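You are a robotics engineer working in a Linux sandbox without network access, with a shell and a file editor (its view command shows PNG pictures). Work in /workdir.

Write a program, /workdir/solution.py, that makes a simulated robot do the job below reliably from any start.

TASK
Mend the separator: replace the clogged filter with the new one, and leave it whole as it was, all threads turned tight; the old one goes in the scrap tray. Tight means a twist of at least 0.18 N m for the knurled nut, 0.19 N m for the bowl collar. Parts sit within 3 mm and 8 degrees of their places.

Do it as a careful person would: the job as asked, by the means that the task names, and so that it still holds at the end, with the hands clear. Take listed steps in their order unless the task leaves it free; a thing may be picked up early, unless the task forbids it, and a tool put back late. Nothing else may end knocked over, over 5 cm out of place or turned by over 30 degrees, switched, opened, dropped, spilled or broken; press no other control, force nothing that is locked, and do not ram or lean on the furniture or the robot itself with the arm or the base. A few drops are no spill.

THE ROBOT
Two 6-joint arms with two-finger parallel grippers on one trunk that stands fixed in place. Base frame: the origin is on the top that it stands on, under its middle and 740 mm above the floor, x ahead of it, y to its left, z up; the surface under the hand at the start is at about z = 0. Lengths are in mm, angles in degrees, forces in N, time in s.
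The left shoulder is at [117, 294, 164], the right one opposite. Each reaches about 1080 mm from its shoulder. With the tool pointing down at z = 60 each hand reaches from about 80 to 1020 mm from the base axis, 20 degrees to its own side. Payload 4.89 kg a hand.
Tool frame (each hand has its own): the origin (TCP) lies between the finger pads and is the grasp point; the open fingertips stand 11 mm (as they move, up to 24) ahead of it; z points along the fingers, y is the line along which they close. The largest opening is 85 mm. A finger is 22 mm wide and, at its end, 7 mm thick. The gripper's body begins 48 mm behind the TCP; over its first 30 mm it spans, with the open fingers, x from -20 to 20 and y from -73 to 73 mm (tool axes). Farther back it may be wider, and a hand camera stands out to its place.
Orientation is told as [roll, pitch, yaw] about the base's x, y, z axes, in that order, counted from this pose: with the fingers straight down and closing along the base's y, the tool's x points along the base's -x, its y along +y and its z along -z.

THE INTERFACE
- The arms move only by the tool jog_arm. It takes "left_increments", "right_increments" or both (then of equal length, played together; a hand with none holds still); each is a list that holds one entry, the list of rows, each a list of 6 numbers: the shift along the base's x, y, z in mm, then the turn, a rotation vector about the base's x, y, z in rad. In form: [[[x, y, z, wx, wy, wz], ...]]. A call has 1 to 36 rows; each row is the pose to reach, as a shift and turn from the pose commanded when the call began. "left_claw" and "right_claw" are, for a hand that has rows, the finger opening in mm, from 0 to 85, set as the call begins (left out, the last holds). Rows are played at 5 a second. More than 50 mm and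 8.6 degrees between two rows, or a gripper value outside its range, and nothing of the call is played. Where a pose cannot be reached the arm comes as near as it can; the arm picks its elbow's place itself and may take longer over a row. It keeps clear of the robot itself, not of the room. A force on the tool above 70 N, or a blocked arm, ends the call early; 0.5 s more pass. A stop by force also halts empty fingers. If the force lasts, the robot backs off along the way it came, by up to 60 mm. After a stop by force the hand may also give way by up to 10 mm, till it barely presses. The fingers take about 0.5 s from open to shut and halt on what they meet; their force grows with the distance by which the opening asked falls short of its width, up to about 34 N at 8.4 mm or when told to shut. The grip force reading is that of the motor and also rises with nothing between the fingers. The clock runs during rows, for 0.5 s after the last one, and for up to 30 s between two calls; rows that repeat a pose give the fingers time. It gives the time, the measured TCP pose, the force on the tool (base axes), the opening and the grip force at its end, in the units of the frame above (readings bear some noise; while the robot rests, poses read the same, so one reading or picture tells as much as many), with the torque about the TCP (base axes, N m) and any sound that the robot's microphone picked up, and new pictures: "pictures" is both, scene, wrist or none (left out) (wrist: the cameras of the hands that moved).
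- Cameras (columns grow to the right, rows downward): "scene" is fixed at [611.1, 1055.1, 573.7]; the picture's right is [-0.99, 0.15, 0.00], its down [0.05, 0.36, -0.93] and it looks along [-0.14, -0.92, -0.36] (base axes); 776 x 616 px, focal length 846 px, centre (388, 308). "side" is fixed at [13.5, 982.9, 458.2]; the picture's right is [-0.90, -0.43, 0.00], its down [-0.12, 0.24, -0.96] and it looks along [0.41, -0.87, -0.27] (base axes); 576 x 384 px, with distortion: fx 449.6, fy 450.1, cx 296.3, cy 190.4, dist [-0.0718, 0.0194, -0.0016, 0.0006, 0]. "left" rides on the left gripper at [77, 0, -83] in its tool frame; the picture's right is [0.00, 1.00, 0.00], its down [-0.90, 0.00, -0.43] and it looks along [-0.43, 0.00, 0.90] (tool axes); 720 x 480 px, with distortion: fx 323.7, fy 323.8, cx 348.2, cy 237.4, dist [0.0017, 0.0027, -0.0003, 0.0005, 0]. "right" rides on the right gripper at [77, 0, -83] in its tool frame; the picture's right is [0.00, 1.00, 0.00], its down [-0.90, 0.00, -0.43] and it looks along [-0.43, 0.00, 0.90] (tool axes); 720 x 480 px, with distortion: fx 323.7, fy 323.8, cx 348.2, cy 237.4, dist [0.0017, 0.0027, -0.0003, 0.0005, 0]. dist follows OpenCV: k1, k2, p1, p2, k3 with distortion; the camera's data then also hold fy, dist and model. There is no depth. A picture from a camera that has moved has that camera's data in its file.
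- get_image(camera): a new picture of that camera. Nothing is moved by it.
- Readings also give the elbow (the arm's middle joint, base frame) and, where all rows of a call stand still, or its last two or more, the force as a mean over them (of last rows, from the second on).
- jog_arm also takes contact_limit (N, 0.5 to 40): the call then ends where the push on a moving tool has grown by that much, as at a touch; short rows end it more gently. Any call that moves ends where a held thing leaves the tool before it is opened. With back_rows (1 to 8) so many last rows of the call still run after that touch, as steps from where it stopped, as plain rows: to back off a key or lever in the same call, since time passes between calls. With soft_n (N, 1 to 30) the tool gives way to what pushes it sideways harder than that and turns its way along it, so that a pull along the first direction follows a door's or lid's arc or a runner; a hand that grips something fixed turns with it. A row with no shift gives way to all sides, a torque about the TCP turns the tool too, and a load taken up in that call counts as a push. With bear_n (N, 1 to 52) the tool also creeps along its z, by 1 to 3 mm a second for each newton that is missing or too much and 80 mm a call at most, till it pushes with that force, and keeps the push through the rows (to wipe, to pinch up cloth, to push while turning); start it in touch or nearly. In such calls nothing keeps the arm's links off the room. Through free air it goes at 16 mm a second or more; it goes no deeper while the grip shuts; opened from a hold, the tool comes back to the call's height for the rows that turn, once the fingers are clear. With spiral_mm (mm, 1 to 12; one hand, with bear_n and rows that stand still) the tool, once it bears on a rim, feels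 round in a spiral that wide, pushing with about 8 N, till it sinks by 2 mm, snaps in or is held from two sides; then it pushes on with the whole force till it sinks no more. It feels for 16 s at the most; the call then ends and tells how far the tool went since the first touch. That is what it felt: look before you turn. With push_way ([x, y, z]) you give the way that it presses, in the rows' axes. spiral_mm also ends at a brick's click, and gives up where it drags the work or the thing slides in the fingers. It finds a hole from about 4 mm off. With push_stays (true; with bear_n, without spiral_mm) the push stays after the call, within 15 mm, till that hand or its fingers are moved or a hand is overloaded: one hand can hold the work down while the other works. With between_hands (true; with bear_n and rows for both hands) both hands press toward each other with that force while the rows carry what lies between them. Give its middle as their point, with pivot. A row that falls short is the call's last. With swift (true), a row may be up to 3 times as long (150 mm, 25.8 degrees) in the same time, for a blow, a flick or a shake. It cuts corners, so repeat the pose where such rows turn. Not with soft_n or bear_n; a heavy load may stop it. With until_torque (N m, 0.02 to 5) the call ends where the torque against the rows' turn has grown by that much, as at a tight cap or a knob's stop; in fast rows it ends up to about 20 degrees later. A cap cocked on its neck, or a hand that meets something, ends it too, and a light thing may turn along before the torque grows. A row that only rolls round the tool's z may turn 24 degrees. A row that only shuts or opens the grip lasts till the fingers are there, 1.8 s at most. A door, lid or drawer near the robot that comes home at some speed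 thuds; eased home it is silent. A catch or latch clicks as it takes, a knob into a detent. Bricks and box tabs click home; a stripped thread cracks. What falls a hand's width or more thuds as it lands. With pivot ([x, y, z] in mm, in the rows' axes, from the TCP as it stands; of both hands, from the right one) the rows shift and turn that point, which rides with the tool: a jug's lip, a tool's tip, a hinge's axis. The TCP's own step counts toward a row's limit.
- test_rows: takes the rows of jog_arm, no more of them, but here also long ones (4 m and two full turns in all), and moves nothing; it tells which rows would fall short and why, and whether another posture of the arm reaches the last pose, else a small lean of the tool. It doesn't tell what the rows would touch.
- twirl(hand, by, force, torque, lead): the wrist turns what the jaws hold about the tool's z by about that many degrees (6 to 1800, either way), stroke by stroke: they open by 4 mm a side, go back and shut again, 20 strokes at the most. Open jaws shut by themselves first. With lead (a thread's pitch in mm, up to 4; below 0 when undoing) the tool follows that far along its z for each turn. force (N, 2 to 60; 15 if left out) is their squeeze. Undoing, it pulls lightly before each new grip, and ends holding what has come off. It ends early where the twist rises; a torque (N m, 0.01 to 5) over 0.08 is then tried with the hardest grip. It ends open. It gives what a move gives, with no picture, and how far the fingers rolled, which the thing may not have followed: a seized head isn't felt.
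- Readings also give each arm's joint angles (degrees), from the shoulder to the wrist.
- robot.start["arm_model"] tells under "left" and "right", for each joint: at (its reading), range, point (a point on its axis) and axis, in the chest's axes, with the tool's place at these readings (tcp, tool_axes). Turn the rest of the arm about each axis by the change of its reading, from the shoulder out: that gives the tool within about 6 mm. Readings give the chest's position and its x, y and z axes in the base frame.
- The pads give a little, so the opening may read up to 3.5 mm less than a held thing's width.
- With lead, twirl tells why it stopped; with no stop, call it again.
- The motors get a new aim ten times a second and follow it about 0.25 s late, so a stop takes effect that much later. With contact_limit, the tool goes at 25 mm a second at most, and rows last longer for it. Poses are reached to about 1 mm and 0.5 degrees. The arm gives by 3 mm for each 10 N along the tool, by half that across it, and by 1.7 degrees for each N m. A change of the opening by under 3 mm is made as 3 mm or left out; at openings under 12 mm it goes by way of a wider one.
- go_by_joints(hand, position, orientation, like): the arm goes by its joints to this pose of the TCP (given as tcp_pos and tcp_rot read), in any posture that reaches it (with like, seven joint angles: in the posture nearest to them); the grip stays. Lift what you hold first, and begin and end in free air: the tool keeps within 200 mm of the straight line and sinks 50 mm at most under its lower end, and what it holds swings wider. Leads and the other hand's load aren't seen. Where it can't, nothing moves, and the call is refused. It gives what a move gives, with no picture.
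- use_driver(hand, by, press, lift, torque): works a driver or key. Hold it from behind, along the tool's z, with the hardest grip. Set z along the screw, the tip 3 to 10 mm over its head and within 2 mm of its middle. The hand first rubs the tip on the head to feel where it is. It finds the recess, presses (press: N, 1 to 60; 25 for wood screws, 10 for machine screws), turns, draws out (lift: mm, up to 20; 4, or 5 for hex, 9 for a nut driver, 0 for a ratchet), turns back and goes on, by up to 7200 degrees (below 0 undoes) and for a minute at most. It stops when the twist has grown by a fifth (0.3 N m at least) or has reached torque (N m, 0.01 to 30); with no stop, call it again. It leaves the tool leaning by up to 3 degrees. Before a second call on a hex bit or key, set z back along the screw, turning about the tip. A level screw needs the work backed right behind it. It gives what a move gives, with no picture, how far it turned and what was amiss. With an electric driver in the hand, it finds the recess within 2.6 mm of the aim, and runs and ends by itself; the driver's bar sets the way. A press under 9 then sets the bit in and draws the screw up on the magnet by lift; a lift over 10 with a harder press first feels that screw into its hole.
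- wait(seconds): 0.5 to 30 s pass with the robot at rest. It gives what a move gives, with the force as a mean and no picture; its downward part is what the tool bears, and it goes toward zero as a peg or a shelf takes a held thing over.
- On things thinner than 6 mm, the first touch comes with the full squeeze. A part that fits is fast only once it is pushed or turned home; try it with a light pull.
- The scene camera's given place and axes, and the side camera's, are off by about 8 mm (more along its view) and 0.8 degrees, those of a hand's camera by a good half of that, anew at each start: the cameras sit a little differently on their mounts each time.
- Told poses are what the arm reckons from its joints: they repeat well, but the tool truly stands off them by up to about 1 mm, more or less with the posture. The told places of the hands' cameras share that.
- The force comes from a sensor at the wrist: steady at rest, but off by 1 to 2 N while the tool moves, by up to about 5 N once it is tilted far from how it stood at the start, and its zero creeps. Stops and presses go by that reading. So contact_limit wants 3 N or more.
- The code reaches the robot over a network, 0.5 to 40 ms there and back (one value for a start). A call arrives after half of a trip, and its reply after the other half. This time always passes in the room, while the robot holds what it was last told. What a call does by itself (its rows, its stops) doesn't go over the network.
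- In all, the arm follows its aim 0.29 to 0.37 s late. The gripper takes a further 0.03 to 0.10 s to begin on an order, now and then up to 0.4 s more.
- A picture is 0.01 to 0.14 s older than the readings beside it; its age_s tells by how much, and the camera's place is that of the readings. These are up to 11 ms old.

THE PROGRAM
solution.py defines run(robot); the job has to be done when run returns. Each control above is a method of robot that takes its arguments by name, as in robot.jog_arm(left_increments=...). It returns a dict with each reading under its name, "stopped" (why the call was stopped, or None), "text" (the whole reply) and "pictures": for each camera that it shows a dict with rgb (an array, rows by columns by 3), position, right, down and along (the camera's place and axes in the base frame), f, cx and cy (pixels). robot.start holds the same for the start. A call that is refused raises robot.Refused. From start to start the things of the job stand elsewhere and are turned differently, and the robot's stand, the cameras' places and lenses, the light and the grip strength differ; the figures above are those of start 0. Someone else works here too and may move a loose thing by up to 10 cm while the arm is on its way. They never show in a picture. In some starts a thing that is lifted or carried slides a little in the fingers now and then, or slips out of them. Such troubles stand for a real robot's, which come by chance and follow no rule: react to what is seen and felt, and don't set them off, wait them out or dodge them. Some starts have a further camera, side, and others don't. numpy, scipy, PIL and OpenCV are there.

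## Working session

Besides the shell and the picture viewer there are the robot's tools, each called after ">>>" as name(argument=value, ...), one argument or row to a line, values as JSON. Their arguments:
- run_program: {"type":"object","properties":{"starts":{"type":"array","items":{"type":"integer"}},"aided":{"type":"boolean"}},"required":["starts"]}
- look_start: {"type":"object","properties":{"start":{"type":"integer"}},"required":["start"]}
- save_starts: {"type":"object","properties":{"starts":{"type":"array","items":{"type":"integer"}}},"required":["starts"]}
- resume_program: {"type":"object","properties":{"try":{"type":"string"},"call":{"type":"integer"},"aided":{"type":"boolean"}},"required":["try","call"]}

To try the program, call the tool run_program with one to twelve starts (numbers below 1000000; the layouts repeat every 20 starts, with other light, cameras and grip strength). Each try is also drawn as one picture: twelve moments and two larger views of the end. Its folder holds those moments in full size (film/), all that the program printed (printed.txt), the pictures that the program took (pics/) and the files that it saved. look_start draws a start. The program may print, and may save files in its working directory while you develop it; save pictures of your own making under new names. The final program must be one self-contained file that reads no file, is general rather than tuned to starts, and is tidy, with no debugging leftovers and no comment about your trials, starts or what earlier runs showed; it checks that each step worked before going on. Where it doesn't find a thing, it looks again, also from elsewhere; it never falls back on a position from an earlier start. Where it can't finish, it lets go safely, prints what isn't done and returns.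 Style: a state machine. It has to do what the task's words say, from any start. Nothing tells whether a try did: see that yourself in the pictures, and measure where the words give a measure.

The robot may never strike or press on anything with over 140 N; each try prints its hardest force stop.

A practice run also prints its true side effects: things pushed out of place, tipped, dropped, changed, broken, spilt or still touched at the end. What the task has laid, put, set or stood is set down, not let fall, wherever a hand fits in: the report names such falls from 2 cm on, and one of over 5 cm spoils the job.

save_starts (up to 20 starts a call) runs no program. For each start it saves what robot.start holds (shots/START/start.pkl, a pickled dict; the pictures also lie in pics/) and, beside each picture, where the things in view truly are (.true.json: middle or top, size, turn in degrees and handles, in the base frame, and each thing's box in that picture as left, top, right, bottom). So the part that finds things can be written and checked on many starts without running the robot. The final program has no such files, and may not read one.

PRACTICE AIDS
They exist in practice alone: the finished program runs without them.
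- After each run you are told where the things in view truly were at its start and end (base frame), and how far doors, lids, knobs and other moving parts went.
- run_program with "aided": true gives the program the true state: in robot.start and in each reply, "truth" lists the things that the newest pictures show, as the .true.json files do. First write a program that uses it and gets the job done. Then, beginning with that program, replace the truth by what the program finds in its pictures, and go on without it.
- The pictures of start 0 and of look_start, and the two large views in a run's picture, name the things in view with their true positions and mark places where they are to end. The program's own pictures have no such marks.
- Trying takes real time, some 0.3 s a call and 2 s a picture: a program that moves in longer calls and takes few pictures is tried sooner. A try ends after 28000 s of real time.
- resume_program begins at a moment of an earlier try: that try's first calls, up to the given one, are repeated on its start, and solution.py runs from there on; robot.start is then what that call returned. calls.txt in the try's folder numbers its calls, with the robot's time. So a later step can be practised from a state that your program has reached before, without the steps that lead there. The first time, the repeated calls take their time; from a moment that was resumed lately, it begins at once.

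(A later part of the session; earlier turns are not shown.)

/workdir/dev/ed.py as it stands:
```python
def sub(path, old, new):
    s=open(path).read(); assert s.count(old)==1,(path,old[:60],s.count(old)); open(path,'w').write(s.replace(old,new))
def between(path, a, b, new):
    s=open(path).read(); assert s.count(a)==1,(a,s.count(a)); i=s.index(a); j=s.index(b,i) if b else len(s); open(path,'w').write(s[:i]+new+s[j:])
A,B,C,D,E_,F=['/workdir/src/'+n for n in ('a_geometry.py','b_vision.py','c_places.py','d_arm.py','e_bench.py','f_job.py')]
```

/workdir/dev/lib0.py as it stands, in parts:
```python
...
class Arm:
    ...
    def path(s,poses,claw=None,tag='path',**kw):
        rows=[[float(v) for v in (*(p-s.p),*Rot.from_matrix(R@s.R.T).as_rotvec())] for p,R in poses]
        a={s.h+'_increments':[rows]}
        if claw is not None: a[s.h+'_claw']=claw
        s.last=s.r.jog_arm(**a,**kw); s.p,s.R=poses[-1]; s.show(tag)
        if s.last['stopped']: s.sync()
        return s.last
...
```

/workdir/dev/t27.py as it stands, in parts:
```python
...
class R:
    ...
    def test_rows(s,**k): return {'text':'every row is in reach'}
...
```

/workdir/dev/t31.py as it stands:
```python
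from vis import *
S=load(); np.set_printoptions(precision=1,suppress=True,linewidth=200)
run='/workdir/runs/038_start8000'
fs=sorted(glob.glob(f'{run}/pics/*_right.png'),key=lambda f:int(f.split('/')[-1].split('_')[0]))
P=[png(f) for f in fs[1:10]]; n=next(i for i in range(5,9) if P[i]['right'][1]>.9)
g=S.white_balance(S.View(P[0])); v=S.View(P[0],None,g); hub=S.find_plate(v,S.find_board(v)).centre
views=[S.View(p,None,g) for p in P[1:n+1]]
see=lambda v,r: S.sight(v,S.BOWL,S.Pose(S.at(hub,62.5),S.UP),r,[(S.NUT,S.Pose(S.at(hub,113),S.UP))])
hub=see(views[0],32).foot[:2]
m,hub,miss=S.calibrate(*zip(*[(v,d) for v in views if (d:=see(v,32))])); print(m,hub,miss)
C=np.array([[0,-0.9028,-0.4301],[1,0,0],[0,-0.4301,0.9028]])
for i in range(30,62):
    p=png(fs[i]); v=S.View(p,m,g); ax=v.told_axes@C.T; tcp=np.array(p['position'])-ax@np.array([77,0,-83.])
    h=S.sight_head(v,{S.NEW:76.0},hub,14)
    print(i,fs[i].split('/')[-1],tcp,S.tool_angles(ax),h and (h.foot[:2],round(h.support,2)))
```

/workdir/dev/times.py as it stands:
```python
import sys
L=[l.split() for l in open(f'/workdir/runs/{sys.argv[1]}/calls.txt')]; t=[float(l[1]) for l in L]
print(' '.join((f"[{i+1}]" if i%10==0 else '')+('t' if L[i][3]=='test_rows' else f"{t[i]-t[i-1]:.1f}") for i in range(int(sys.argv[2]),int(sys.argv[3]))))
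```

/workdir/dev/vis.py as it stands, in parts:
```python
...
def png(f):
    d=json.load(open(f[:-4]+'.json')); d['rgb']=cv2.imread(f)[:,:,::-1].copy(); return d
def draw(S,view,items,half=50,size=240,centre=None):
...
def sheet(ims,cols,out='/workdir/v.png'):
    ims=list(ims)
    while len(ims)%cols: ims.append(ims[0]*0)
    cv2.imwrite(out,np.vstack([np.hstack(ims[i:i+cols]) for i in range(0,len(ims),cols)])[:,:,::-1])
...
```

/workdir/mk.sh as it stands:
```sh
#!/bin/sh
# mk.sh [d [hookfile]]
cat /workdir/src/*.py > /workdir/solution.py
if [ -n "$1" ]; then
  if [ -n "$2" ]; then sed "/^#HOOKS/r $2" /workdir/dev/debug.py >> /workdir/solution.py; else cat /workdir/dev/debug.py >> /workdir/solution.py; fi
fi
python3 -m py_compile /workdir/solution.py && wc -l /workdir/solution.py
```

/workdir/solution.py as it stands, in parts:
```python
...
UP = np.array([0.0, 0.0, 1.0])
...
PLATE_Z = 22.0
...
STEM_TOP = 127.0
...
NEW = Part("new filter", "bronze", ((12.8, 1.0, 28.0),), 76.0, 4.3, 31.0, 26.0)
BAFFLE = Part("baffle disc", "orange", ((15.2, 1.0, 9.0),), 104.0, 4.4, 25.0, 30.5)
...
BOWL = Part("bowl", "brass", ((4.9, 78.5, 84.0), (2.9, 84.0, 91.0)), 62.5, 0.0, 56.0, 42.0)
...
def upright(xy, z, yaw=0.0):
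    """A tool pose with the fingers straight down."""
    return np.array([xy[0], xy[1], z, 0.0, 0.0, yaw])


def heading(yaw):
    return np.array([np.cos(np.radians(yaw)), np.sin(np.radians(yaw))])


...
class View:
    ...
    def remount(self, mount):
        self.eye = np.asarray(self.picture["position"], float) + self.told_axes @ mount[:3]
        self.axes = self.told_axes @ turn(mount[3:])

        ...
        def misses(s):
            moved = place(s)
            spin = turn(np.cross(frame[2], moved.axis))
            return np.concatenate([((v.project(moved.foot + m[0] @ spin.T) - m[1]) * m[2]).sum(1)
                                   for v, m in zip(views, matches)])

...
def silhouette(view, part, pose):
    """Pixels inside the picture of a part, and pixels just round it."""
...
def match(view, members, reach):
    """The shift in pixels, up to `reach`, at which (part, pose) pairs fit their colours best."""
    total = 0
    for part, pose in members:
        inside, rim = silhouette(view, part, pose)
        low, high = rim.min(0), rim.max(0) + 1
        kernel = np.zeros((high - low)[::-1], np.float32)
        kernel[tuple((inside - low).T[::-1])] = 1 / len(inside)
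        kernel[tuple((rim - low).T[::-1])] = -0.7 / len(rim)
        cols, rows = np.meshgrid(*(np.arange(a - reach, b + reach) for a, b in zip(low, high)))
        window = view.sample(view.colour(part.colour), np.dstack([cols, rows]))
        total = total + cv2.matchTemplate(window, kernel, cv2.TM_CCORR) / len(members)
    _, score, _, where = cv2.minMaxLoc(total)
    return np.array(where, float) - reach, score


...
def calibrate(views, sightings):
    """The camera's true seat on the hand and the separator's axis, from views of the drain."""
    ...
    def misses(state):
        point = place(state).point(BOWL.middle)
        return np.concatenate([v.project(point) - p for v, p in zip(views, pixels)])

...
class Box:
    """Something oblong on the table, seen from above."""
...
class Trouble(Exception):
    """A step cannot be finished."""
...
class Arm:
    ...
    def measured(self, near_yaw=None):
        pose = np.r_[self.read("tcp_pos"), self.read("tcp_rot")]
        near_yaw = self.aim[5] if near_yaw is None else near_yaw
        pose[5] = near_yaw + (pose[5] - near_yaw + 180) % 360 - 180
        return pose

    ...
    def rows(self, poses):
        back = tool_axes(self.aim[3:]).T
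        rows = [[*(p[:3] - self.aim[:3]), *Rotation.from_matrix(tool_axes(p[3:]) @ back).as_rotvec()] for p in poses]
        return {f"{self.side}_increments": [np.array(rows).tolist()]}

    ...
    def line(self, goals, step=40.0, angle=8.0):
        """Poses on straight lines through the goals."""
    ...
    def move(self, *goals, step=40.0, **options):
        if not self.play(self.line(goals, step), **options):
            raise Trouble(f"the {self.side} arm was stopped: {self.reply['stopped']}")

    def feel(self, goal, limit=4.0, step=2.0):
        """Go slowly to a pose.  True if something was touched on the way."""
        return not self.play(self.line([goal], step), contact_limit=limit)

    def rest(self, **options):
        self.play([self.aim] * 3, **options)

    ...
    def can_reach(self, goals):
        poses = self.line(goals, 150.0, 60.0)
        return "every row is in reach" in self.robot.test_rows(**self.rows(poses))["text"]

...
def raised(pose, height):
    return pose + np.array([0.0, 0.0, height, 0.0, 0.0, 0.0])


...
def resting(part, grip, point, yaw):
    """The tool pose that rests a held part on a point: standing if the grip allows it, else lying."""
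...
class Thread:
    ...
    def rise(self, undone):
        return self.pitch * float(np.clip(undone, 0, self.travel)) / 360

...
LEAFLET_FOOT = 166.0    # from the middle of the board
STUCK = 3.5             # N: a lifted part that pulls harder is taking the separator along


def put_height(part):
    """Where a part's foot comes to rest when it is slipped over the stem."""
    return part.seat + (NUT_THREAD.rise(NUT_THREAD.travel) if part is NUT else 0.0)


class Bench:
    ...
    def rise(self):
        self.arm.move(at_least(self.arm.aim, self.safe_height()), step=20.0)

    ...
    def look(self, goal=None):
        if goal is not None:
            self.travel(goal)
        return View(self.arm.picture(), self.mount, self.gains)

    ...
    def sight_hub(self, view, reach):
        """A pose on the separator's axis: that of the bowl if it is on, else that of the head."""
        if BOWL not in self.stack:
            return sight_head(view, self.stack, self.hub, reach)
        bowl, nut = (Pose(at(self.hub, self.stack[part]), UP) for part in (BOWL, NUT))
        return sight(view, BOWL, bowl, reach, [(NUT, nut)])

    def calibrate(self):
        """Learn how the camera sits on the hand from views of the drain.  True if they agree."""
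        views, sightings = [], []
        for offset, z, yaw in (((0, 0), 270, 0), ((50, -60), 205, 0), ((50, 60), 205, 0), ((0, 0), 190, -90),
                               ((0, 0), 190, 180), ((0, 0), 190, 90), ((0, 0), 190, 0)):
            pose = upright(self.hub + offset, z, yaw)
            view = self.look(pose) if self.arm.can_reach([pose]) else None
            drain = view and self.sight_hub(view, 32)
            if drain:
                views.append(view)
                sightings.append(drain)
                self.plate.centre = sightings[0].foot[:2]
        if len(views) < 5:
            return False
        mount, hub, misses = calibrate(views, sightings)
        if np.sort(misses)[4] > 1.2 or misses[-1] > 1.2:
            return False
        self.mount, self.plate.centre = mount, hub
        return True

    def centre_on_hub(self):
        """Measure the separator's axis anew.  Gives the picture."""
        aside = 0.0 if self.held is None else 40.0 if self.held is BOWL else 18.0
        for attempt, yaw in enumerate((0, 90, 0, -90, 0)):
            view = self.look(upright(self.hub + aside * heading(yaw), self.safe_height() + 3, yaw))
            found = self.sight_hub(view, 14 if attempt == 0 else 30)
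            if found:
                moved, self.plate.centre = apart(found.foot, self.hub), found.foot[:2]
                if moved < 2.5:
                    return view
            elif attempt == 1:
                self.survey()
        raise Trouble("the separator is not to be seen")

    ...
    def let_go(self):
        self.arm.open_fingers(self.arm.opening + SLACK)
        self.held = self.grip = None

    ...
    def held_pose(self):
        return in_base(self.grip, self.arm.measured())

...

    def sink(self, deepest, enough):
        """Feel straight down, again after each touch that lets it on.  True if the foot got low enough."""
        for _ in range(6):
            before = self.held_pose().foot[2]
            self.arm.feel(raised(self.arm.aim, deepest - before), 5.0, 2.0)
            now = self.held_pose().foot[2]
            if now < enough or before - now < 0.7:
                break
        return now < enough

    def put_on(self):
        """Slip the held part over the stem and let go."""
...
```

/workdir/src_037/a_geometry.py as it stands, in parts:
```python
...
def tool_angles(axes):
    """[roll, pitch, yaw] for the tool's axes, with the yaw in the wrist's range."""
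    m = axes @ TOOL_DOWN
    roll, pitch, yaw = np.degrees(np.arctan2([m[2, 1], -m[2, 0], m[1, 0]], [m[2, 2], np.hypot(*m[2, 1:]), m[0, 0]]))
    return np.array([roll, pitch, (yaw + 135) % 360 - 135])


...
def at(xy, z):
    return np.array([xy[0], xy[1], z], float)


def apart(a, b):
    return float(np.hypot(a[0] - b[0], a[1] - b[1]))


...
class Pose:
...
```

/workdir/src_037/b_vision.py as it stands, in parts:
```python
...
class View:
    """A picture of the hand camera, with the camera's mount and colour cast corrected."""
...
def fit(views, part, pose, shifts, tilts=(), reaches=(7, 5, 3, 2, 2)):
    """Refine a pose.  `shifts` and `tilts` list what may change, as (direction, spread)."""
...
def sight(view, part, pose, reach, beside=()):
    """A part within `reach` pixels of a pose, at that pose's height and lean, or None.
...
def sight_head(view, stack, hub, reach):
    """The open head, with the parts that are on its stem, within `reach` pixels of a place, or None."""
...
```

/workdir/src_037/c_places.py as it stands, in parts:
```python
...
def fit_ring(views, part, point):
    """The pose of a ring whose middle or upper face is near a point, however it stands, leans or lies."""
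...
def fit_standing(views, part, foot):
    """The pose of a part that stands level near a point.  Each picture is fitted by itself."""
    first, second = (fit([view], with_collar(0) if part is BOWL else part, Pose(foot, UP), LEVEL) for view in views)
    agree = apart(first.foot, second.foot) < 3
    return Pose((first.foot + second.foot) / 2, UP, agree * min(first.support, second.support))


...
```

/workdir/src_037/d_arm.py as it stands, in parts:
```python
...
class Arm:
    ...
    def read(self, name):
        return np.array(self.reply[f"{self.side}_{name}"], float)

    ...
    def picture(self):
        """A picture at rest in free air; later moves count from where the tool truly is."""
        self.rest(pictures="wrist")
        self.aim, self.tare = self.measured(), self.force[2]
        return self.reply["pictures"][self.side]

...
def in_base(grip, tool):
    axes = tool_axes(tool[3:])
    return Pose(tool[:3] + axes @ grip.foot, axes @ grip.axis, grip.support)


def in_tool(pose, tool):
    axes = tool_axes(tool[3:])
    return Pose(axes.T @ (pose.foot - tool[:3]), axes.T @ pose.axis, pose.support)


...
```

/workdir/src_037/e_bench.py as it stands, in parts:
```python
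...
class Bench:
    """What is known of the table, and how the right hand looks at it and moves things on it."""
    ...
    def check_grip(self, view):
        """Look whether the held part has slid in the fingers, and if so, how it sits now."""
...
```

```bash
cd /workdir/dev && python3 - <<'E'
s=open('t31.py').read()
s=s[:s.index('for i in range(30,62)')]+'''ims=[]
class R: pass
for i in list(range(40,47))+list(range(48,58)):
    p=png(fs[i]); v=S.View(p,m,g); ax=v.told_axes@C.T; tcp=np.array(p['position'])-ax@np.array([77,0,-83.])
    tool=np.r_[tcp,S.tool_angles(ax)]
    if S.apart(tcp,hub)>40: print(i,fs[i].split('/')[-1],tool); continue
    h=S.sight_head(v,{S.NEW:76.0},np.array([288.8,143.2]),14)
    b=S.Bench.__new__(S.Bench); b.arm=R(); b.arm.measured=lambda:tool; b.held=S.BAFFLE; b.grip=S.Pose(np.array([0,0,25.]),np.array([0,0,-1.]))
    x,y,z=ax.T; pose=S.in_base(b.grip,tool)
    f=S.fit([v],S.BAFFLE,pose,((x,3.),(y,3.),(z,3.)),[(y,6.)])
    f2=S.fit([v],S.BAFFLE,pose,((x,3.),(y,3.)))
    b.check_grip(v)
    print(i,fs[i].split('/')[-1],tool,h and (h.foot[:2],round(h.support,2)),'grip',b.grip.foot,S.in_tool(f,tool).foot,round(f.support,2),S.in_tool(f2,tool).foot)
    if h and i in (40,41,45,51,52,53): ims.append(draw(S,v,[(S.STEM,h),(S.NEW,S.Pose(S.at(h.foot,76),S.UP)),(S.BAFFLE,S.in_base(b.grip,tool))],half=80,size=420))
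sheet(ims,3)
'''
open('t31.py','w').write(s)
E
python3 t31.py; cat ../src/c_places.py
```

```text
[-2.2  1.1  4.8  0.   0.   0. ] [290.  144.7] [0.1 0.1 0.1 0.2 0.2 0.6]
40 281_right.png [306.2 143.8 167.4  -0.   -0.2  -0. ] (array([288.7, 143.2]), 0.78) grip [ 0.  0. 25.] [ 0.3 -0.1 24.8] 0.93 [ 0.2 -0.1 25. ]
41 289_right.png [306.5 143.4 167.6  -0.   -0.2  -0. ] (array([288.7, 143.2]), 0.75) grip [ 0.  0. 25.] [ 0.4 -0.1 24.8] 0.9 [ 0.2 -0.1 25. ]
42 298_right.png [306.5 142.7 167.5  -0.   -0.1  -0. ] (array([288.5, 143.2]), 0.81) grip [ 0.  0. 25.] [ 0.4 -0.1 24.9] 0.9 [ 0.2 -0.1 25. ]
43 306_right.png [307.1 143.2 167.7  -0.1  -0.   -0. ] (array([288.6, 143.2]), 0.77) grip [ 0.  0. 25.] [ 0.4 -0.1 24.8] 0.91 [ 0.2 -0.1 25. ]
44 314_right.png [305.4 143.6 168.1  -0.1  -0.2  -0. ] (array([288.6, 142.9]), 0.78) grip [ 0.  0. 25.] [ 0.4 -0.1 24.8] 0.9 [ 0.2 -0.1 25. ]
45 323_right.png [306.7 142.8 167.    0.3   0.1  -0. ] (array([288.7, 142.8]), 0.77) grip [ 0.  0. 25.] [ 0.4 -0.1 24.8] 0.9 [ 0.2 -0.1 25. ]
46 333_right.png [436.4  80.4 164.4  -0.2   0.2  -0. ]
48 340_right.png [392.2  80.2  62.6  -0.   -0.2  -0.1]
49 346_right.png [391.8  80.  160.9  -0.   -0.2  -0.1]
50 349_right.png [391.8  79.8 161.5  -0.1  -0.1  89.7]
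51 352_right.png [392.2  80.6  62.4  -0.1   0.2   0.2]
52 357_right.png [306.8 143.3 167.7  -0.    0.1   0.2] (array([288.4, 143. ]), 0.8) grip [ 0.  0. 25.] [ 0.3 -0.1 25.5] 0.92 [ 0.6 -0.1 25. ]
53 366_right.png [288.4 142.7 164.6   0.1   0.1  90. ] None grip [ 0.  0. 25.] [-0.2  1.1 23.1] 0.14 [-2.3  1.3 25. ]
54 368_right.png [288.  143.7 164.4   0.    0.1   0.2] None grip [ 0.  0. 25.] [ 0.3 -0.1 25.7] 0.21 [ 0.3 -0.1 25. ]
55 371_right.png [392.3 144.  161.2  -0.2  -0.3  -0.3]
56 374_right.png [391.7 143.9 161.4  -0.    0.1  89.9]
57 377_right.png [391.4 143.9  65.7  -0.1   0.   30.1]


# A plan of the table: a grid of points that pictures are sampled on.
CELL = 2.0
PLAN = np.dstack(np.meshgrid(np.arange(-40, 700, CELL), np.arange(-440, 560, CELL), indexing="ij"))


def plan_pixels(view, z):
    return view.project(np.dstack([PLAN, np.full(PLAN.shape[:2], z)]))


def plan_of(view, colour, z):
    """A colour map of the picture, laid out on the level `z`."""
    return view.sample(view.colour(colour), plan_pixels(view, z))


@dataclass
class Box:
    """Something oblong on the table, seen from above."""
    centre: np.ndarray
    yaw: float
    size: tuple
    top: float

    def ahead(self, xy, quarter=0):
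        """How far points lie from its middle along its first side, or a quarter turn on."""
        return (np.asarray(xy)[..., :2] - self.centre) @ heading(self.yaw + 90 * quarter)

    def depth(self, xy):
        """How far points lie inside its edge."""
        return np.minimum(*(self.size[quarter] / 2 - np.abs(self.ahead(xy, quarter)) for quarter in (0, 1)))


def find_box(inside, around, size, top, least):
    """The oblong of `size` that is fullest of the plan `inside` and ringed by `around`, or None."""
    half = int((np.hypot(*size) / 2 + 12) / CELL)
    grid = np.dstack(np.mgrid[-half:half + 1, -half:half + 1]) * CELL

    def best_at(yaw):
        depth = Box(np.zeros(2), yaw, size, top).depth(grid)
        body, ring = ramp(depth, CELL), ramp(-depth, CELL) * ramp(depth + 10, CELL)
        score = sum(cv2.filter2D(plan, -1, np.float32(kernel / kernel.sum()), borderType=cv2.BORDER_CONSTANT)
                    for plan, kernel in ((inside, body), (around, ring))) / 2
        cell = np.unravel_index(score.argmax(), score.shape)
        return float(score[cell]), yaw, cell

    _, yaw, _ = max(map(best_at, np.arange(-90.0, 90.0, 10.0)))
    _, yaw, _ = max(map(best_at, yaw + np.arange(-4.0, 5.0, 4.0)))
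    score, yaw, cell = max(map(best_at, yaw + np.arange(-2.0, 2.1, 1.0)))
    return Box(PLAN[cell].copy(), yaw, size, top) if score > least else None


def find_board(view):
    blue = plan_of(view, "blue", BOARD_Z)
    return find_box(blue, 1 - blue, (280.0, 580.0), BOARD_Z, 0.72)


def find_plate(view, board):
    blue, red = plan_of(view, "blue", PLATE_Z), plan_of(view, "red", PLATE_Z)
    return find_box(np.float32((1 - blue) * (1 - red) * (board.depth(PLAN) > 0)), blue, (110.0, 150.0), PLATE_Z, 0.75)


def find_tray(view):
    red = plan_of(view, "red", TRAY_RIM_Z - 2)
    return find_box(red, 1 - red, (100.0, 90.0), TRAY_RIM_Z, 0.75)


def patch_plans(view, part, levels, known):
    """How much each point on each level looks like a lone patch of the part's colour and size.
    The (part, pose) pairs in `known` are blanked out of the picture."""
    shown = view.colour(part.colour).copy()
    for other, pose in known:
        pixels = np.vstack(silhouette(view, other, pose))
        shown[tuple(pixels[view.sees(pixels)].T[::-1])] = 0
    reach = np.linalg.norm(np.mgrid[-21:22, -21:22], axis=0) * CELL
    disc, ring = reach <= 0.85 * part.radius, (reach > part.radius + 6) & (reach < part.radius + 14)
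    kernel = np.float32(disc / disc.sum() - ring / ring.sum())
    for z in levels:
        pixels = plan_pixels(view, z)
        clear_of_fingers = pixels[..., 1] < view.matrix[1, 2] + 50
        yield cv2.GaussianBlur(cv2.filter2D(view.sample(shown, pixels), -1, kernel), (0, 0), 1.0) * clear_of_fingers


def patches(views, part, allowed, levels, known):
    """Points in space where two pictures agree on such a patch, and their scores."""
    plans = np.sort([list(patch_plans(view, part, levels, known)) for view in views], axis=0)
    agreed = np.sqrt(plans[-2:].clip(0).prod(0))
    score = agreed.max(0) * allowed
    peaks = (score > 0.15) & (score == cv2.dilate(score, np.ones((13, 13), np.uint8)))
    return np.c_[PLAN[peaks], levels[agreed.argmax(0)[peaks]]], score[peaks]


def is_bare(view, board, xy, radius):
    """Whether a picture shows nothing but the board within `radius` of a place."""
    blue = cv2.blur(plan_of(view, "blue", BOARD_Z), (7, 7))
    return blue[(np.linalg.norm(PLAN - xy, axis=-1) < radius) & (board.depth(PLAN) > 10)].min() > 0.3


def leaning(lean, way):
    """An axis that leans by so many degrees toward a heading."""
    return at(np.sin(np.radians(lean)) * heading(way), np.cos(np.radians(lean)))


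def merit(views, part, pose):
    return pose.support + 0.5 * np.mean([likeness(view, part, pose) for view in views])


def fit_loosely(views, part, pose):
    return fit(views, part, pose, ANY_WAY, [(way, 12.0) for way in across(pose.axis)])


def fit_ring(views, part, point):
    """The pose of a ring whose middle or upper face is near a point, however it stands, leans or lies."""
    axes = [UP] + [leaning(lean, way) for lean, ways in ((25, range(0, 360, 60)), (55, range(0, 360, 60)),
                                                         (90, range(0, 180, 30))) for way in ways]
    tries = [fit_loosely(views, part, Pose(point - sunk * UP - part.middle * axis, axis))
             for axis in axes for sunk in (0.0, part.height - part.middle)]
    best = fit_loosely(views, part, max(tries, key=lambda pose: merit(views, part, pose)))
    return best if best.axis[2] >= 0 else best.flipped(part)


def fit_bowl(views, point):
    """The pose of the bowl whose drain is near a point.  The collar is loose on it and may sit askew,
    so the axis is taken from the collar's middle to the drain."""
    ways = range(0, 360, 15)
    seeds = [(UP, 0)] + [(leaning(lean, way), 0) for lean in (12, 25, 45, 70) for way in ways]
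    seeds += [(leaning(lean, way), slid) for lean, slid, way in product((90, 102), range(-10, 46, 11), ways)]
    tries = [fit_loosely(views, COLLAR, Pose(point + (slid - BOWL.middle) * axis, axis)) for axis, slid in seeds]
    collar = fit_loosely(views, COLLAR, max(tries, key=lambda pose: merit(views, COLLAR, pose)))
    axis = unit(point - collar.point(COLLAR.middle))
    drain = fit(views, BOWL, Pose(point - BOWL.middle * axis, axis), ANY_WAY, reaches=(5, 3, 2, 2))
    axis = unit(drain.point(BOWL.middle) - collar.point(COLLAR.middle))
    support = (axis @ collar.axis > 0.9) * (collar.support + drain.support) / 2
    foot = drain.point(BOWL.middle) - BOWL.middle * axis
    return Pose(foot, axis, support, (collar.foot - foot) @ axis)


def fit_standing(views, part, foot):
    """The pose of a part that stands level near a point.  Each picture is fitted by itself."""
    first, second = (fit([view], with_collar(0) if part is BOWL else part, Pose(foot, UP), LEVEL) for view in views)
    agree = apart(first.foot, second.foot) < 3
    return Pose((first.foot + second.foot) / 2, UP, agree * min(first.support, second.support))


def fit_on_stem(views, part, hub):
    """The pose of a part that is on the stem, at any height, or None."""
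    heights = np.arange(part.seat - 1, STEM_TOP + 2, 2.5)
    seeds = sorted((Pose(at(hub, z), UP) for z in heights), key=lambda pose: -merit(views, part, pose))
    shifts = (((1, 0, 0), 1.0), ((0, 1, 0), 1.0), ((0, 0, 1), 3.0))
    tries = [fit(views, part, pose, shifts, reaches=(4, 3, 2, 2)) for pose in seeds[:5]]
    best = max(tries, key=lambda pose: merit(views, part, pose))
    alike = min(likeness(view, part, best) for view in views)
    return best if best.support > 0.5 and alike > 0.3 and apart(best.foot, hub) < 4 else None
```

View /workdir/v.png

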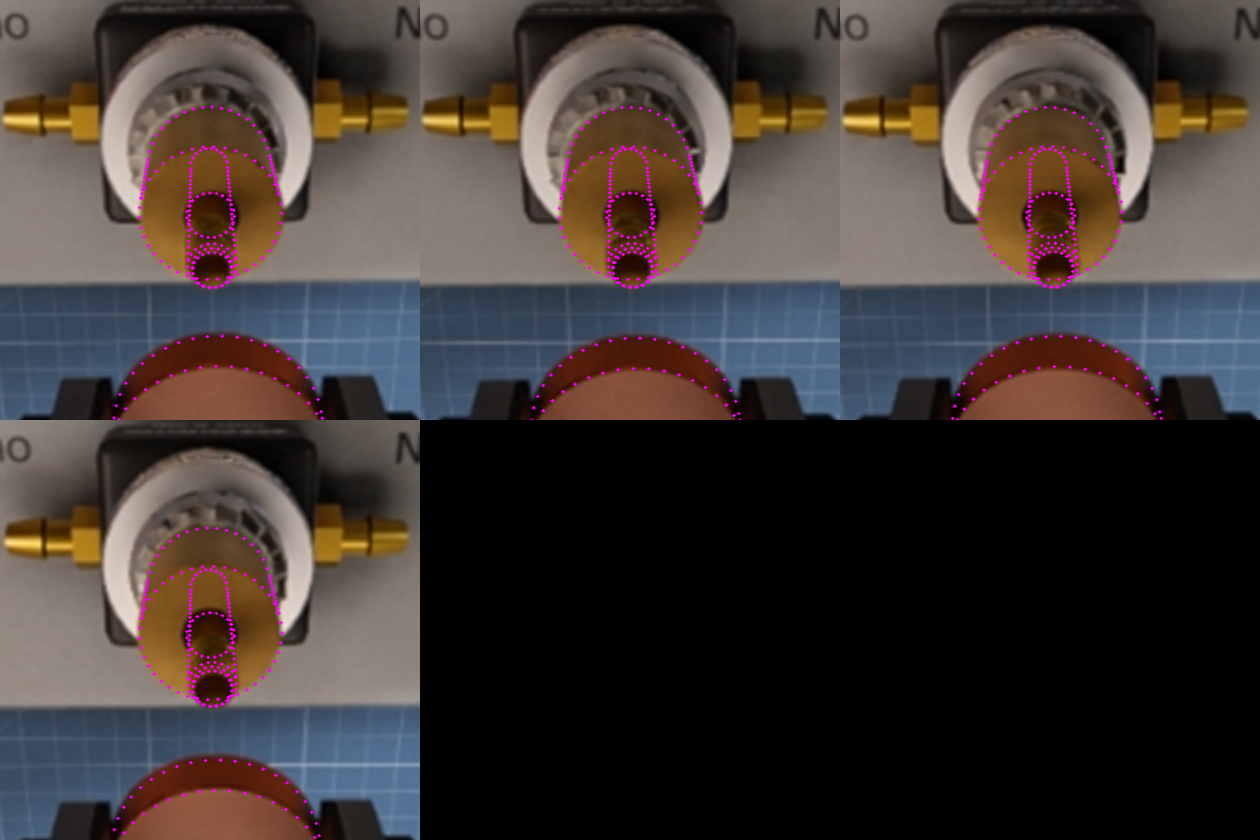

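```bash
cd /workdir/dev && python3 - <<'E'
s=open('t31.py').read()
s=s[:s.index('C=np.array')]+"open('/tmp/mg.txt','w').write(repr((m.tolist(),g.tolist())))\n"
exec(s)
E
cd /workdir && cat src/*.py > solution.py && cat >> solution.py <<E

def run(robot):
    np.set_printoptions(precision=2, suppress=True, linewidth=200)
    m, g = $(cat /tmp/mg.txt)
    b = Bench(robot); b.mount, b.gains = np.array(m), np.array(g)
    b.plate = Box(np.array([288.7, 143.2]), 0.0, (110., 150.), PLATE_Z)
    b.stack = {NEW: 76.0}; b.held = BAFFLE; b.grip = Pose(np.array([0, 0, 25.]), -UP); b.arm.holding = True
    play = b.arm.play
    def spy(poses, **k):
        r = play(poses, **k)
        print('aim', poses[-1], 'at', b.arm.measured(), 'F', b.arm.force, 'T', b.arm.read('torque'), (b.arm.reply['stopped'] or '')[:150])
        return r
    b.arm.play = spy
    try:
        b.put_on(); print('on')
    except Trouble as e: print(e)
E
python3 -m py_compile solution.py
```

```text
[-2.2  1.1  4.8  0.   0.   0. ] [290.  144.7] [0.1 0.1 0.1 0.2 0.2 0.6]
```

>>> resume_program(
  try="038_start8000",
  call=279,
)

```text
start 8000: the program ran to its end; ended at 543 s after 8 calls; force stops 0; side effects: none; picture: runs/040_start8000/film.png
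truly, at the start (base frame, mm): vane ring middle [290.0, 145.0, 72.0], turned -90.0 degrees; new filter middle [166.0, 42.0, 22.0], turned 57.0 degrees; baffle disc middle [290.0, 145.0, 108.0], turned -86.0 degrees; separator bowl middle [290.0, 145.0, 108.0], turned -90.0 degrees; knurled nut middle [290.0, 145.0, 119.0], turned -90.0 degrees; bowl collar middle [290.0, 145.0, 62.0], turned -90.0 degrees; clogged filter middle [290.0, 145.0, 90.0], turned -90.0 degrees; trap scrap top [251.0, -43.0, 12.0], turned 168.0 degrees; separator leaflet middle [551.0, 160.0, 133.0], turned -89.0 degrees; separator head middle [290.0, 145.0, 68.0], turned -90.0 degrees; work board middle [290.0, 145.0, 4.0], turned -90.0 degrees; scrap tray middle [251.0, -43.0, 19.0], turned 168.0 degrees
truly, at the end (base frame, mm): vane ring middle [288.0, 144.0, 72.0], turned -93.0 degrees; new filter middle [289.0, 143.0, 90.0], turned 61.0 degrees; baffle disc middle [289.0, 143.0, 109.0], turned -84.0 degrees; separator bowl middle [288.0, 304.0, 54.0], turned -89.0 degrees; knurled nut middle [392.0, 144.0, 14.0], turned 44.0 degrees; bowl collar middle [288.0, 304.0, 18.0], turned 45.0 degrees; clogged filter middle [252.0, -44.0, 26.0], turned -90.0 degrees; trap scrap top [251.0, -43.0, 12.0], turned 168.0 degrees; separator head middle [288.0, 143.0, 68.0], turned -90.0 degrees; work board middle [290.0, 145.0, 4.0], turned -90.0 degrees; scrap tray middle [251.0, -43.0, 19.0], turned 168.0 degrees; separator leaflet middle [551.0, 160.0, 133.0], turned -89.0 degrees
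aim [306.7 143.2 167.    0.    0.    0. ] at [307.3 142.9 166.7  -0.1  -0.1   0. ] F [-0.1 -0.5  0.4] T [ 0.05  0.   -0.01] 
aim [306.7 143.2 167.    0.    0.    0. ] at [307.2 142.9 166.8  -0.1  -0.1   0. ] F [-0.09 -0.53  0.49] T [ 0.06 -0.01 -0.01] 
aim [288.68 142.66 158.     0.     0.     0.  ] at [288.5 143.4 158.1   0.3   0.1   0. ] F [ 0.5 -1.2  0.8] T [0.17 0.09 0.  ] 
aim [288.68 142.66 158.     0.     0.     0.  ] at [288.6 143.  158.1   0.3   0.1   0. ] F [ 0.45 -0.89  0.47] T [ 0.13  0.1  -0.01] 
aim [288.68 142.66 155.     0.     0.     0.  ] at [288.7 142.7 154.7  -0.2  -0.2   0. ] F [ 0.7 -0.7  0.5] T [0.08 0.11 0.  ] 
aim [288.68 142.66 124.3    0.     0.     0.  ] at [289.1 142.7 128.9  -0.1  -0.2   0. ] F [ 0.4 -0.8  1.6] T [ 0.12  0.09 -0.01] stopped in row 16 (right hand): the force on the tool changed by as much as was asked; the commanded pose now lies on the row's line, as far along as 
aim [289.1 142.7 128.9  -0.1  -0.2   0. ] at [289.1 142.7 128.9  -0.1  -0.2   0. ] F [ 0.45 -0.68  1.06] T [0.1  0.05 0.  ] 
aim [289.1 142.7 161.   -0.1  -0.2   0. ] at [288.9 143.  161.2  -0.1  -0.2   0. ] F [-0.2 -0.7 -0.5] T [ 0.09 -0.02 -0.01] 
on
```

```bash
cd /workdir && ./mk.sh && python3 dev/times.py 038_start8000 225 290 && cd dev && python3 - <<'E'
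s=open('t31.py').read()
s=s[:s.index('ims=[]')]
exec(s)
V=[S.View(png(fs[i]),m,g) for i in (37,38,39)]
for v in V:
    ax=v.told_axes@C.T; print(np.array(v.picture['position'])-ax@np.array([77,0,-83.]),S.tool_angles(ax))
pt=np.array([391.6,80,12.])
free=S.fit_ring(V[:2],S.BAFFLE,pt); st=S.fit_standing(V[:2],S.BAFFLE,S.at(pt,8)); print(free,st)
print(S.sight(V[2],S.BAFFLE,st,12))
E
```

```text
1646 /workdir/solution.py
1.6 1.2 t 3.2 1.3 [231]t 4.0 1.2 2.5 1.4 1.2 3.2 1.2 1.3 1.2 [241]1.0 2.9 1.1 1.2 1.0 1.2 1.4 1.2 1.0 2.9 [251]1.2 1.2 1.0 1.2 1.3 1.3 1.0 1.3 1.1 1.0 [261]1.0 1.3 1.3 1.2 1.0 2.9 1.0 1.3 1.0 1.2 [271]1.3 1.2 1.1 1.3 1.1 1.0 1.1 1.2 1.3 1.2 [281]1.0 2.9 1.2 1.2 t t 2.4 1.2 3.1 1.2
[-2.2  1.1  4.8  0.   0.   0. ] [290.  144.7] [0.1 0.1 0.1 0.2 0.2 0.6]
[391.4  80.2 161.9] [-0.2  0.1  0.2]
[391.7  79.5 161.4] [ 0.2  0.2 89.9]
[392.1  79.6  61.7] [-0.  -0.2 -0. ]
Pose(foot=array([392.6,  80. ,   8.7]), axis=array([-0.1, -0.1,  1. ]), support=0.7835051417350769, collar=0.0) Pose(foot=array([392. ,  79.5,   8. ]), axis=array([0., 0., 1.]), support=0.795918345451355, collar=0.0)
Pose(foot=array([391.5,  79.8,   8. ]), axis=array([0., 0., 1.]), support=0.9489796161651611, collar=0.0)
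```

```bash
cd /workdir && tail -12 runs/040_start8000/calls.txt; python3 dev/times.py 038_start8000 300 318; python3 dev/times.py 038_start8000 215 228; ./mk.sh d
```

```text
276 526.3 s jog_arm
277 527.4 s jog_arm
278 528.6 s jog_arm
279 529.9 s jog_arm
280 531.3 s jog_arm
281 532.5 s jog_arm
282 534.0 s jog_arm
283 535.2 s jog_arm
284 536.3 s jog_arm
285 540.0 s jog_arm
286 541.5 s jog_arm
287 542.7 s jog_arm
[301]t 3.6 1.2 t 4.0 1.2 2.5 1.4 1.2 3.2 [311]1.3 1.3 1.2 1.0 3.7 1.4 1.2 3.2
1.0 1.5 6.0 1.4 1.4 [221]3.2 1.2 3.3 1.2 t 1.6 1.2 t
1721 /workdir/solution.py
```

>>> run_program(
  starts=[8000],
)

```text
start 8000: the program ran to its end; ended at 936 s after 471 calls; force stops 0; side effects: none; picture: runs/041_start8000/film.png
truly, at the start (base frame, mm): vane ring middle [290.0, 145.0, 72.0], turned -90.0 degrees; new filter middle [166.0, 42.0, 22.0], turned 57.0 degrees; baffle disc middle [290.0, 145.0, 108.0], turned -86.0 degrees; separator bowl middle [290.0, 145.0, 108.0], turned -90.0 degrees; knurled nut middle [290.0, 145.0, 119.0], turned -90.0 degrees; bowl collar middle [290.0, 145.0, 62.0], turned -90.0 degrees; clogged filter middle [290.0, 145.0, 90.0], turned -90.0 degrees; trap scrap top [251.0, -43.0, 12.0], turned 168.0 degrees; separator leaflet middle [551.0, 160.0, 133.0], turned -89.0 degrees; separator head middle [290.0, 145.0, 68.0], turned -90.0 degrees; work board middle [290.0, 145.0, 4.0], turned -90.0 degrees; scrap tray middle [251.0, -43.0, 19.0], turned 168.0 degrees
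truly, at the end (base frame, mm): vane ring middle [290.0, 144.0, 72.0], turned -90.0 degrees; new filter middle [290.0, 145.0, 90.0], turned 56.0 degrees; baffle disc middle [289.0, 144.0, 108.0], turned -86.0 degrees; separator bowl middle [289.0, 144.0, 107.0], turned -90.0 degrees; knurled nut middle [290.0, 144.0, 119.0], turned 40.0 degrees; bowl collar middle [290.0, 144.0, 61.0], turned -17.0 degrees; clogged filter middle [251.0, -44.0, 26.0], turned -90.0 degrees; trap scrap top [251.0, -43.0, 12.0], turned 168.0 degrees; separator head middle [290.0, 144.0, 68.0], turned -90.0 degrees; work board middle [290.0, 145.0, 4.0], turned -90.0 degrees; separator leaflet middle [551.0, 160.0, 133.0], turned -89.0 degrees; scrap tray middle [251.0, -43.0, 19.0], turned 168.0 degrees
The knurled nut is tight at 0.30 N m.
The bowl collar is tight at 0.48 N m.
The separator is mended and the clogged filter is in the scrap tray.
```

```bash
cd /workdir && ./mk.sh && sed -n '/== fit_filter/,/== tighten_nut/p' runs/041_start8000/log.txt | cut -c1-170; echo; grep -h "sink" runs/0[23]*/log.txt | awk '{print $3,$4,$6}' | sort | uniq -c; grep -B4 "sink.*False" runs/0[23]*/log.txt | cut -c1-170 | head -60
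```

```text
1646 /workdir/solution.py
197/29 == fit_filter 397.1
203/31    examine (new filter [166.4  41.7  22.5]) -> P([166.5  41.8   8. ] t0.0 ax[0. 0.] s0.98 c0) 
208/32    close_in (new filter P([166.4  41.6   8. ] t0.0 ax[0. 0.] s0.98 c0) G([166.4  41.6  39.    0.   -0.    0. ] c0)) -> True w26.0 P([ 0.5 -0.  30.6] t180.0 ax[0. 0
211/33    centre_on_hub () -> view [289.8 144.3]
211/33    check_grip (view) -> None [ 0.5 -0.  30.6]
215/33    ! 433.7 touch [290.0, 145.3, 106.8] [0.6, -0.2, 1.2] 26.0
215/33    sink (71.00 78.50) -> True 76.2
221/35    on_stem (new filter) -> P([290.  145.   75.7] t0.0 ax[0. 0.] s0.81 c0) 
221/35 == fit_baffle 445.4
227/37    examine (baffle disc [192.7 144.7  13. ]) -> P([192.3 144.5   8. ] t0.0 ax[0. 0.] s0.80 c0) 
232/38    close_in (baffle disc P([192.  144.4   8. ] t0.0 ax[0. 0.] s0.93 c0) G([192.  144.4  33.    0.   -0.    0. ] c0)) -> True w30.7 P([-0.5  0.  25.3] t179.9 ax[ 0.
235/39    centre_on_hub () -> view [289.7 144.9]
235/39    check_grip (view) -> None [-0.5  0.  25.3]
239/39    ! 476.9 touch [288.9, 145.0, 129.3] [0.4, -0.4, 1.7] 30.7
239/39    sink (99.00 106.50) -> True 104.0
245/41    on_stem (baffle disc) -> P([289.  144.7 104.6] t0.0 ax[0. 0.] s0.81 c0) 
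245/41 == fit_nut 488.4
251/43    examine (knurled nut [392.5 144.3  14.6]) -> P([392.7 144.    8. ] t0.0 ax[0. 0.] s0.91 c0) 
263/47    examine (knurled nut [392.7 144.   14.5]) -> None 
278/52    examine (knurled nut [386. 214.  14.]) -> P([384.9 214.7   8. ] t0.0 ax[0. 0.] s0.90 c0) 
283/53    close_in (knurled nut P([385.  214.5   8. ] t0.0 ax[0. 0.] s0.96 c0) G([385.  214.5  33.    0.   -0.    0. ] c0)) -> True w26.4 P([-0.2  0.  24.8] t179.9 ax[ 0.
286/54    centre_on_hub () -> view [289.4 144.7]
286/54    check_grip (view) -> None [-0.2  0.  24.8]
290/54    ! 561.2 touch [289.3, 144.6, 144.8] [0.3, -0.4, 1.2] 26.4
290/54    sink (115.43 122.93) -> True 120.0
296/56    on_stem (knurled nut) -> P([289.7 144.7 120.5] t0.0 ax[0. 0.] s0.88 c0) 
296/56 == tighten_nut 572.8

      3 (57.50 65.00) True
```

```bash
cd /workdir && cat src/*.py > solution.py && cat >> solution.py <<E

def run(robot):
    np.set_printoptions(precision=2, suppress=True, linewidth=200)
    m, g = $(cat /tmp/mg.txt)
    b = Bench(robot); b.mount, b.gains = np.array(m), np.array(g)
    b.plate = Box(np.array([288.7, 143.2]), 0.0, (110., 150.), PLATE_Z)
    b.stack = {NEW: 76.0}; b.held = part = BAFFLE; b.grip = Pose(np.array([0, 0, 25.]), -UP); b.arm.holding = True
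    for off in ((0,0),(-1.3,0),(-2.4,0),(1.3,0),(2.4,0),(0,1),(0,-1),(0,2),(0,-2),(.6,0),(-.6,0)):
        b.centre_on_hub(); xy = b.hub + off
        b.arm.move(resting(part, b.grip, at(xy, 133), 0.0), step=15.0); b.arm.rest(); b.arm.aim = b.arm.measured()
        b.arm.move(resting(part, b.grip, at(xy, 130), 0.0)); f0 = b.arm.force; t0 = b.arm.read('torque')
        ok = b.sink(99, 106.5)
        print(off, ok, b.hub, 'at', b.held_pose().foot - at(b.hub, 0), b.arm.measured()[3:5], 'dF', b.arm.force - f0, 'dT', b.arm.read('torque') - t0)
        b.rise()
E
python3 -m py_compile solution.py
```

```text
(no output)
```

>>> resume_program(
  try="038_start8000",
  call=279,
)

```text
start 8000: the program ran to its end; ended at 641 s after 84 calls; force stops 0; side effects: trap baffle is still touched; picture: runs/042_start8000/film.png
truly, at the start (base frame, mm): vane ring middle [290.0, 145.0, 72.0], turned -90.0 degrees; new filter middle [166.0, 42.0, 22.0], turned 57.0 degrees; baffle disc middle [290.0, 145.0, 108.0], turned -86.0 degrees; separator bowl middle [290.0, 145.0, 108.0], turned -90.0 degrees; knurled nut middle [290.0, 145.0, 119.0], turned -90.0 degrees; bowl collar middle [290.0, 145.0, 62.0], turned -90.0 degrees; clogged filter middle [290.0, 145.0, 90.0], turned -90.0 degrees; trap scrap top [251.0, -43.0, 12.0], turned 168.0 degrees; separator leaflet middle [551.0, 160.0, 133.0], turned -89.0 degrees; separator head middle [290.0, 145.0, 68.0], turned -90.0 degrees; work board middle [290.0, 145.0, 4.0], turned -90.0 degrees; scrap tray middle [251.0, -43.0, 19.0], turned 168.0 degrees
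truly, at the end (base frame, mm): vane ring middle [288.0, 144.0, 72.0], turned -93.0 degrees; new filter middle [288.0, 143.0, 90.0], turned 61.0 degrees; baffle disc middle [288.0, 143.0, 144.0], turned -83.0 degrees; separator bowl middle [288.0, 304.0, 54.0], turned -89.0 degrees; knurled nut middle [392.0, 144.0, 14.0], turned 44.0 degrees; bowl collar middle [288.0, 304.0, 18.0], turned 45.0 degrees; clogged filter middle [252.0, -44.0, 26.0], turned -90.0 degrees; trap scrap top [251.0, -43.0, 12.0], turned 168.0 degrees; separator head middle [288.0, 143.0, 68.0], turned -90.0 degrees; work board middle [290.0, 145.0, 4.0], turned -90.0 degrees; scrap tray middle [251.0, -43.0, 19.0], turned 168.0 degrees; separator leaflet middle [551.0, 160.0, 133.0], turned -89.0 degrees
(0, 0) True [288.67 142.71] at [  0.22   0.25 103.8 ] [-0.1 -0.2] dF [-0.3  0.1  1.1] dT [ 0.   -0.05 -0.01]
(-1.3, 0) True [288.67 142.82] at [ -0.62   0.39 103.9 ] [-0.2 -0.1] dF [ 0.2 -0.4  1. ] dT [ 0.03 -0.1  -0.01]
(-2.4, 0) False [288.44 142.7 ] at [ -2.49  -0.18 126.6 ] [-0.2 -0.1] dF [-0.2  0.1  0.8] dT [-0.01 -0.03  0.02]
(1.3, 0) False [288.49 142.81] at [  1.01   0.1  125.8 ] [-0.2  0. ] dF [-0.3 -0.3  0.1] dT [ 0.05  0.04 -0.01]
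(2.4, 0) False [288.5  143.04] at [  2.3   -0.23 126.8 ] [-0.2  0. ] dF [-0.1 -0.5  1. ] dT [ 0.06 -0.05  0.  ]
(0, 1) True [288.63 142.95] at [  0.14   0.8  103.8 ] [ 0.1 -0.4] dF [-0.3 -0.9  0.3] dT [ 0.03 -0.07 -0.02]
(0, -1) True [288.39 142.92] at [  0.11  -0.72 103.6 ] [0. 0.] dF [-0.3  0.2  1.2] dT [-0.01 -0.06  0.02]
(0, 2) False [288.56 142.84] at [ -0.26   2.16 126.6 ] [0. 0.] dF [-0.2  0.3  0.7] dT [-0.01 -0.01 -0.02]
(0, -2) False [288.6  142.89] at [  0.6   -2.19 126.4 ] [0. 0.] dF [0.  0.3 0.9] dT [-0.05  0.   -0.01]
(0.6, 0) False [288.52 143.04] at [  0.72   0.46 125.7 ] [ 0.  -0.1] dF [-0.7 -0.1 -0.2] dT [-0.01 -0.05  0.  ]
(-0.6, 0) True [288.76 142.86] at [ -0.48  -0.07 103.6 ] [ 0.  -0.2] dF [-0.2 -0.5  0. ] dT [ 0.09 -0.04  0.  ]
```

```bash
cd /workdir && python3 dev/times.py 042_start8000 279 363; ./mk.sh
```

```text
1.4 [281]1.2 1.4 1.2 1.1 3.7 1.2 1.0 1.2 1.3 1.3 [291]1.0 3.7 1.3 1.0 1.2 1.3 1.2 1.0 1.4 1.2 [301]1.0 1.0 1.2 1.4 1.2 1.0 1.5 1.0 1.0 1.1 [311]1.2 1.3 1.2 1.0 1.4 1.0 1.1 1.0 1.2 1.3 [321]1.2 1.0 2.9 2.0 1.2 1.0 1.2 1.3 1.2 1.0 [331]3.8 1.2 1.0 1.2 1.4 1.2 1.0 1.4 1.1 1.0 [341]1.0 1.2 1.3 1.2 1.0 1.4 1.1 1.1 1.0 1.2 [351]1.3 1.2 1.0 1.5 1.1 1.0 1.0 1.2 1.3 1.3 [361]1.0 3.6 1.2
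1646 /workdir/solution.py
```

```bash
cd /workdir && python3 - <<'E'
import sys; sys.path.insert(0,'dev')
from ed import *
between(E_,'    def sink(self, deepest, enough):',None,'''    def feel_down(self, seat):
        """Feel straight down, again after each touch that lets it on.  Gives the foot's height over its seat."""
        for _ in range(6):
            before = self.held_pose().foot[2] - seat
            self.arm.feel(raised(self.arm.aim, -before - 5), 5.0, 2.0)
            above = self.held_pose().foot[2] - seat
            if above < SEATED or before - above < 0.7:
                break
        return above

    def sink(self, seat):
        """Lower the held part to its seat, nudging it aside where it catches.  True if it got there."""
        above = self.feel_down(seat)
        while above >= SEATED:
            caught, before = self.arm.aim, above
            for way in (-90, 90, 180, 0):
                self.arm.move(caught + upright(heading(way), 1.5))
                above = self.feel_down(seat)
                if above < max(SEATED, before - 3):
                    break
            else:
                return False
        return True

    def put_on(self):
        """Slip the held part over the stem and let go."""
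        part = self.held
        hover = STEM_TOP + (13 if part is BOWL else 3)
        for offset in (0.0, 0.0, 2.0, -2.0):
            self.check_grip(self.centre_on_hub())
            xy = self.hub + [offset, 0]
            self.arm.move(resting(part, self.grip, at(xy, hover + 3), 0.0), step=15.0)
            self.arm.rest()
            self.arm.aim = self.arm.measured()
            self.arm.move(resting(part, self.grip, at(xy, hover), 0.0))
            if self.sink(put_height(part)):
                self.let_go()
                self.stack[part] = put_height(part)
                self.rise()
                return
            self.rise()
        raise Trouble(f"the {part.name} does not go on")
''')
sub(E_,'''is taking the separator along
''','''is taking the separator along
SEATED = 2.5            # a part that stops higher over its seat has caught on something
''')
between(E_,'''        views, sightings = [], []''','''    def centre_on_hub''','''        views, first = [], None
        for offset, z, yaw in (((0, 0), 270, 0), ((50, -60), 205, 0), ((50, 60), 205, 0), ((0, 0), 190, -90),
                               ((0, 0), 190, 180), ((0, 0), 190, 90), ((0, 0), 190, 0)):
            pose = upright(self.hub + offset, z, yaw)
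            if self.arm.can_reach([pose]):
                views.append(self.look(pose))
                if first := first or self.sight_hub(views[-1], 32):
                    self.plate.centre = first.foot[:2]
        for reach in (32, 10, 10):
            sightings = [(view, drain) for view in views if (drain := self.sight_hub(view, reach))]
            if len(sightings) < 4:
                break
            mount, self.plate.centre, misses = calibrate(*zip(*sightings))
            if (misses < 1.2).sum() >= 5 and misses[-1] < 1.2:
                self.mount = mount
                return True
            for view in views:
                view.remount(mount)
        return False

''')
sub(B,'''        inside, rim = silhouette(view, part, pose)
''','''        inside, rim = silhouette(view, part, pose)
        if not (len(inside) and len(rim)):
            return np.zeros(2), 0.0
''')
E
cat src/*.py > solution.py && cat >> solution.py <<E

def run(robot):
    np.set_printoptions(precision=2, suppress=True, linewidth=200)
    m, g = $(cat /tmp/mg.txt)
    b = Bench(robot); b.mount, b.gains = np.array(m), np.array(g)
    b.plate = Box(np.array([288.7, 143.2]), 0.0, (110., 150.), PLATE_Z)
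    b.stack = {NEW: 76.0}; b.held = part = BAFFLE; b.grip = Pose(np.array([0, 0, 25.]), -UP); b.arm.holding = True
    L = []; fd = b.feel_down
    b.feel_down = lambda s: (L.append(fd(s)), L[-1])[1]
    for off in ((0,1),(-1,1),(-1.3,.7),(0,1.3),(-.5,1.2),(-1,-1),(-1.6,0),(-2.4,0),(1.3,0),(0,2),(0,-2),(1,1),(-1.5,1.5),(4,0),(0,0)):
        b.check_grip(b.centre_on_hub()); xy = b.hub + off
        b.arm.move(resting(part, b.grip, at(xy, 133), 0.0), step=15.0); b.arm.rest(); b.arm.aim = b.arm.measured()
        b.arm.move(resting(part, b.grip, at(xy, 130), 0.0))
        ok = b.sink(104.)
        print(off, ok, b.hub, np.array(L), b.grip.foot); L.clear()
        b.rise()
    b.arm.move(upright(b.hub, 190), upright(b.hub, 190, -90))
    for yaw in (80, 90, 100, 180):
        poses = b.arm.line([upright(b.hub, 190, yaw)], 150., 60.)
        print(yaw, 'wrapped:', robot.test_rows(**b.arm.rows(poses))['text'][:200])
        print(yaw, 'unwrapped:', robot.test_rows(right_increments=[[[0, 0, 0, 0, 0, float(np.radians(p[5] + 90))] for p in poses]])['text'][:200])
E
python3 -m py_compile solution.py
```

```text
(no output)
```

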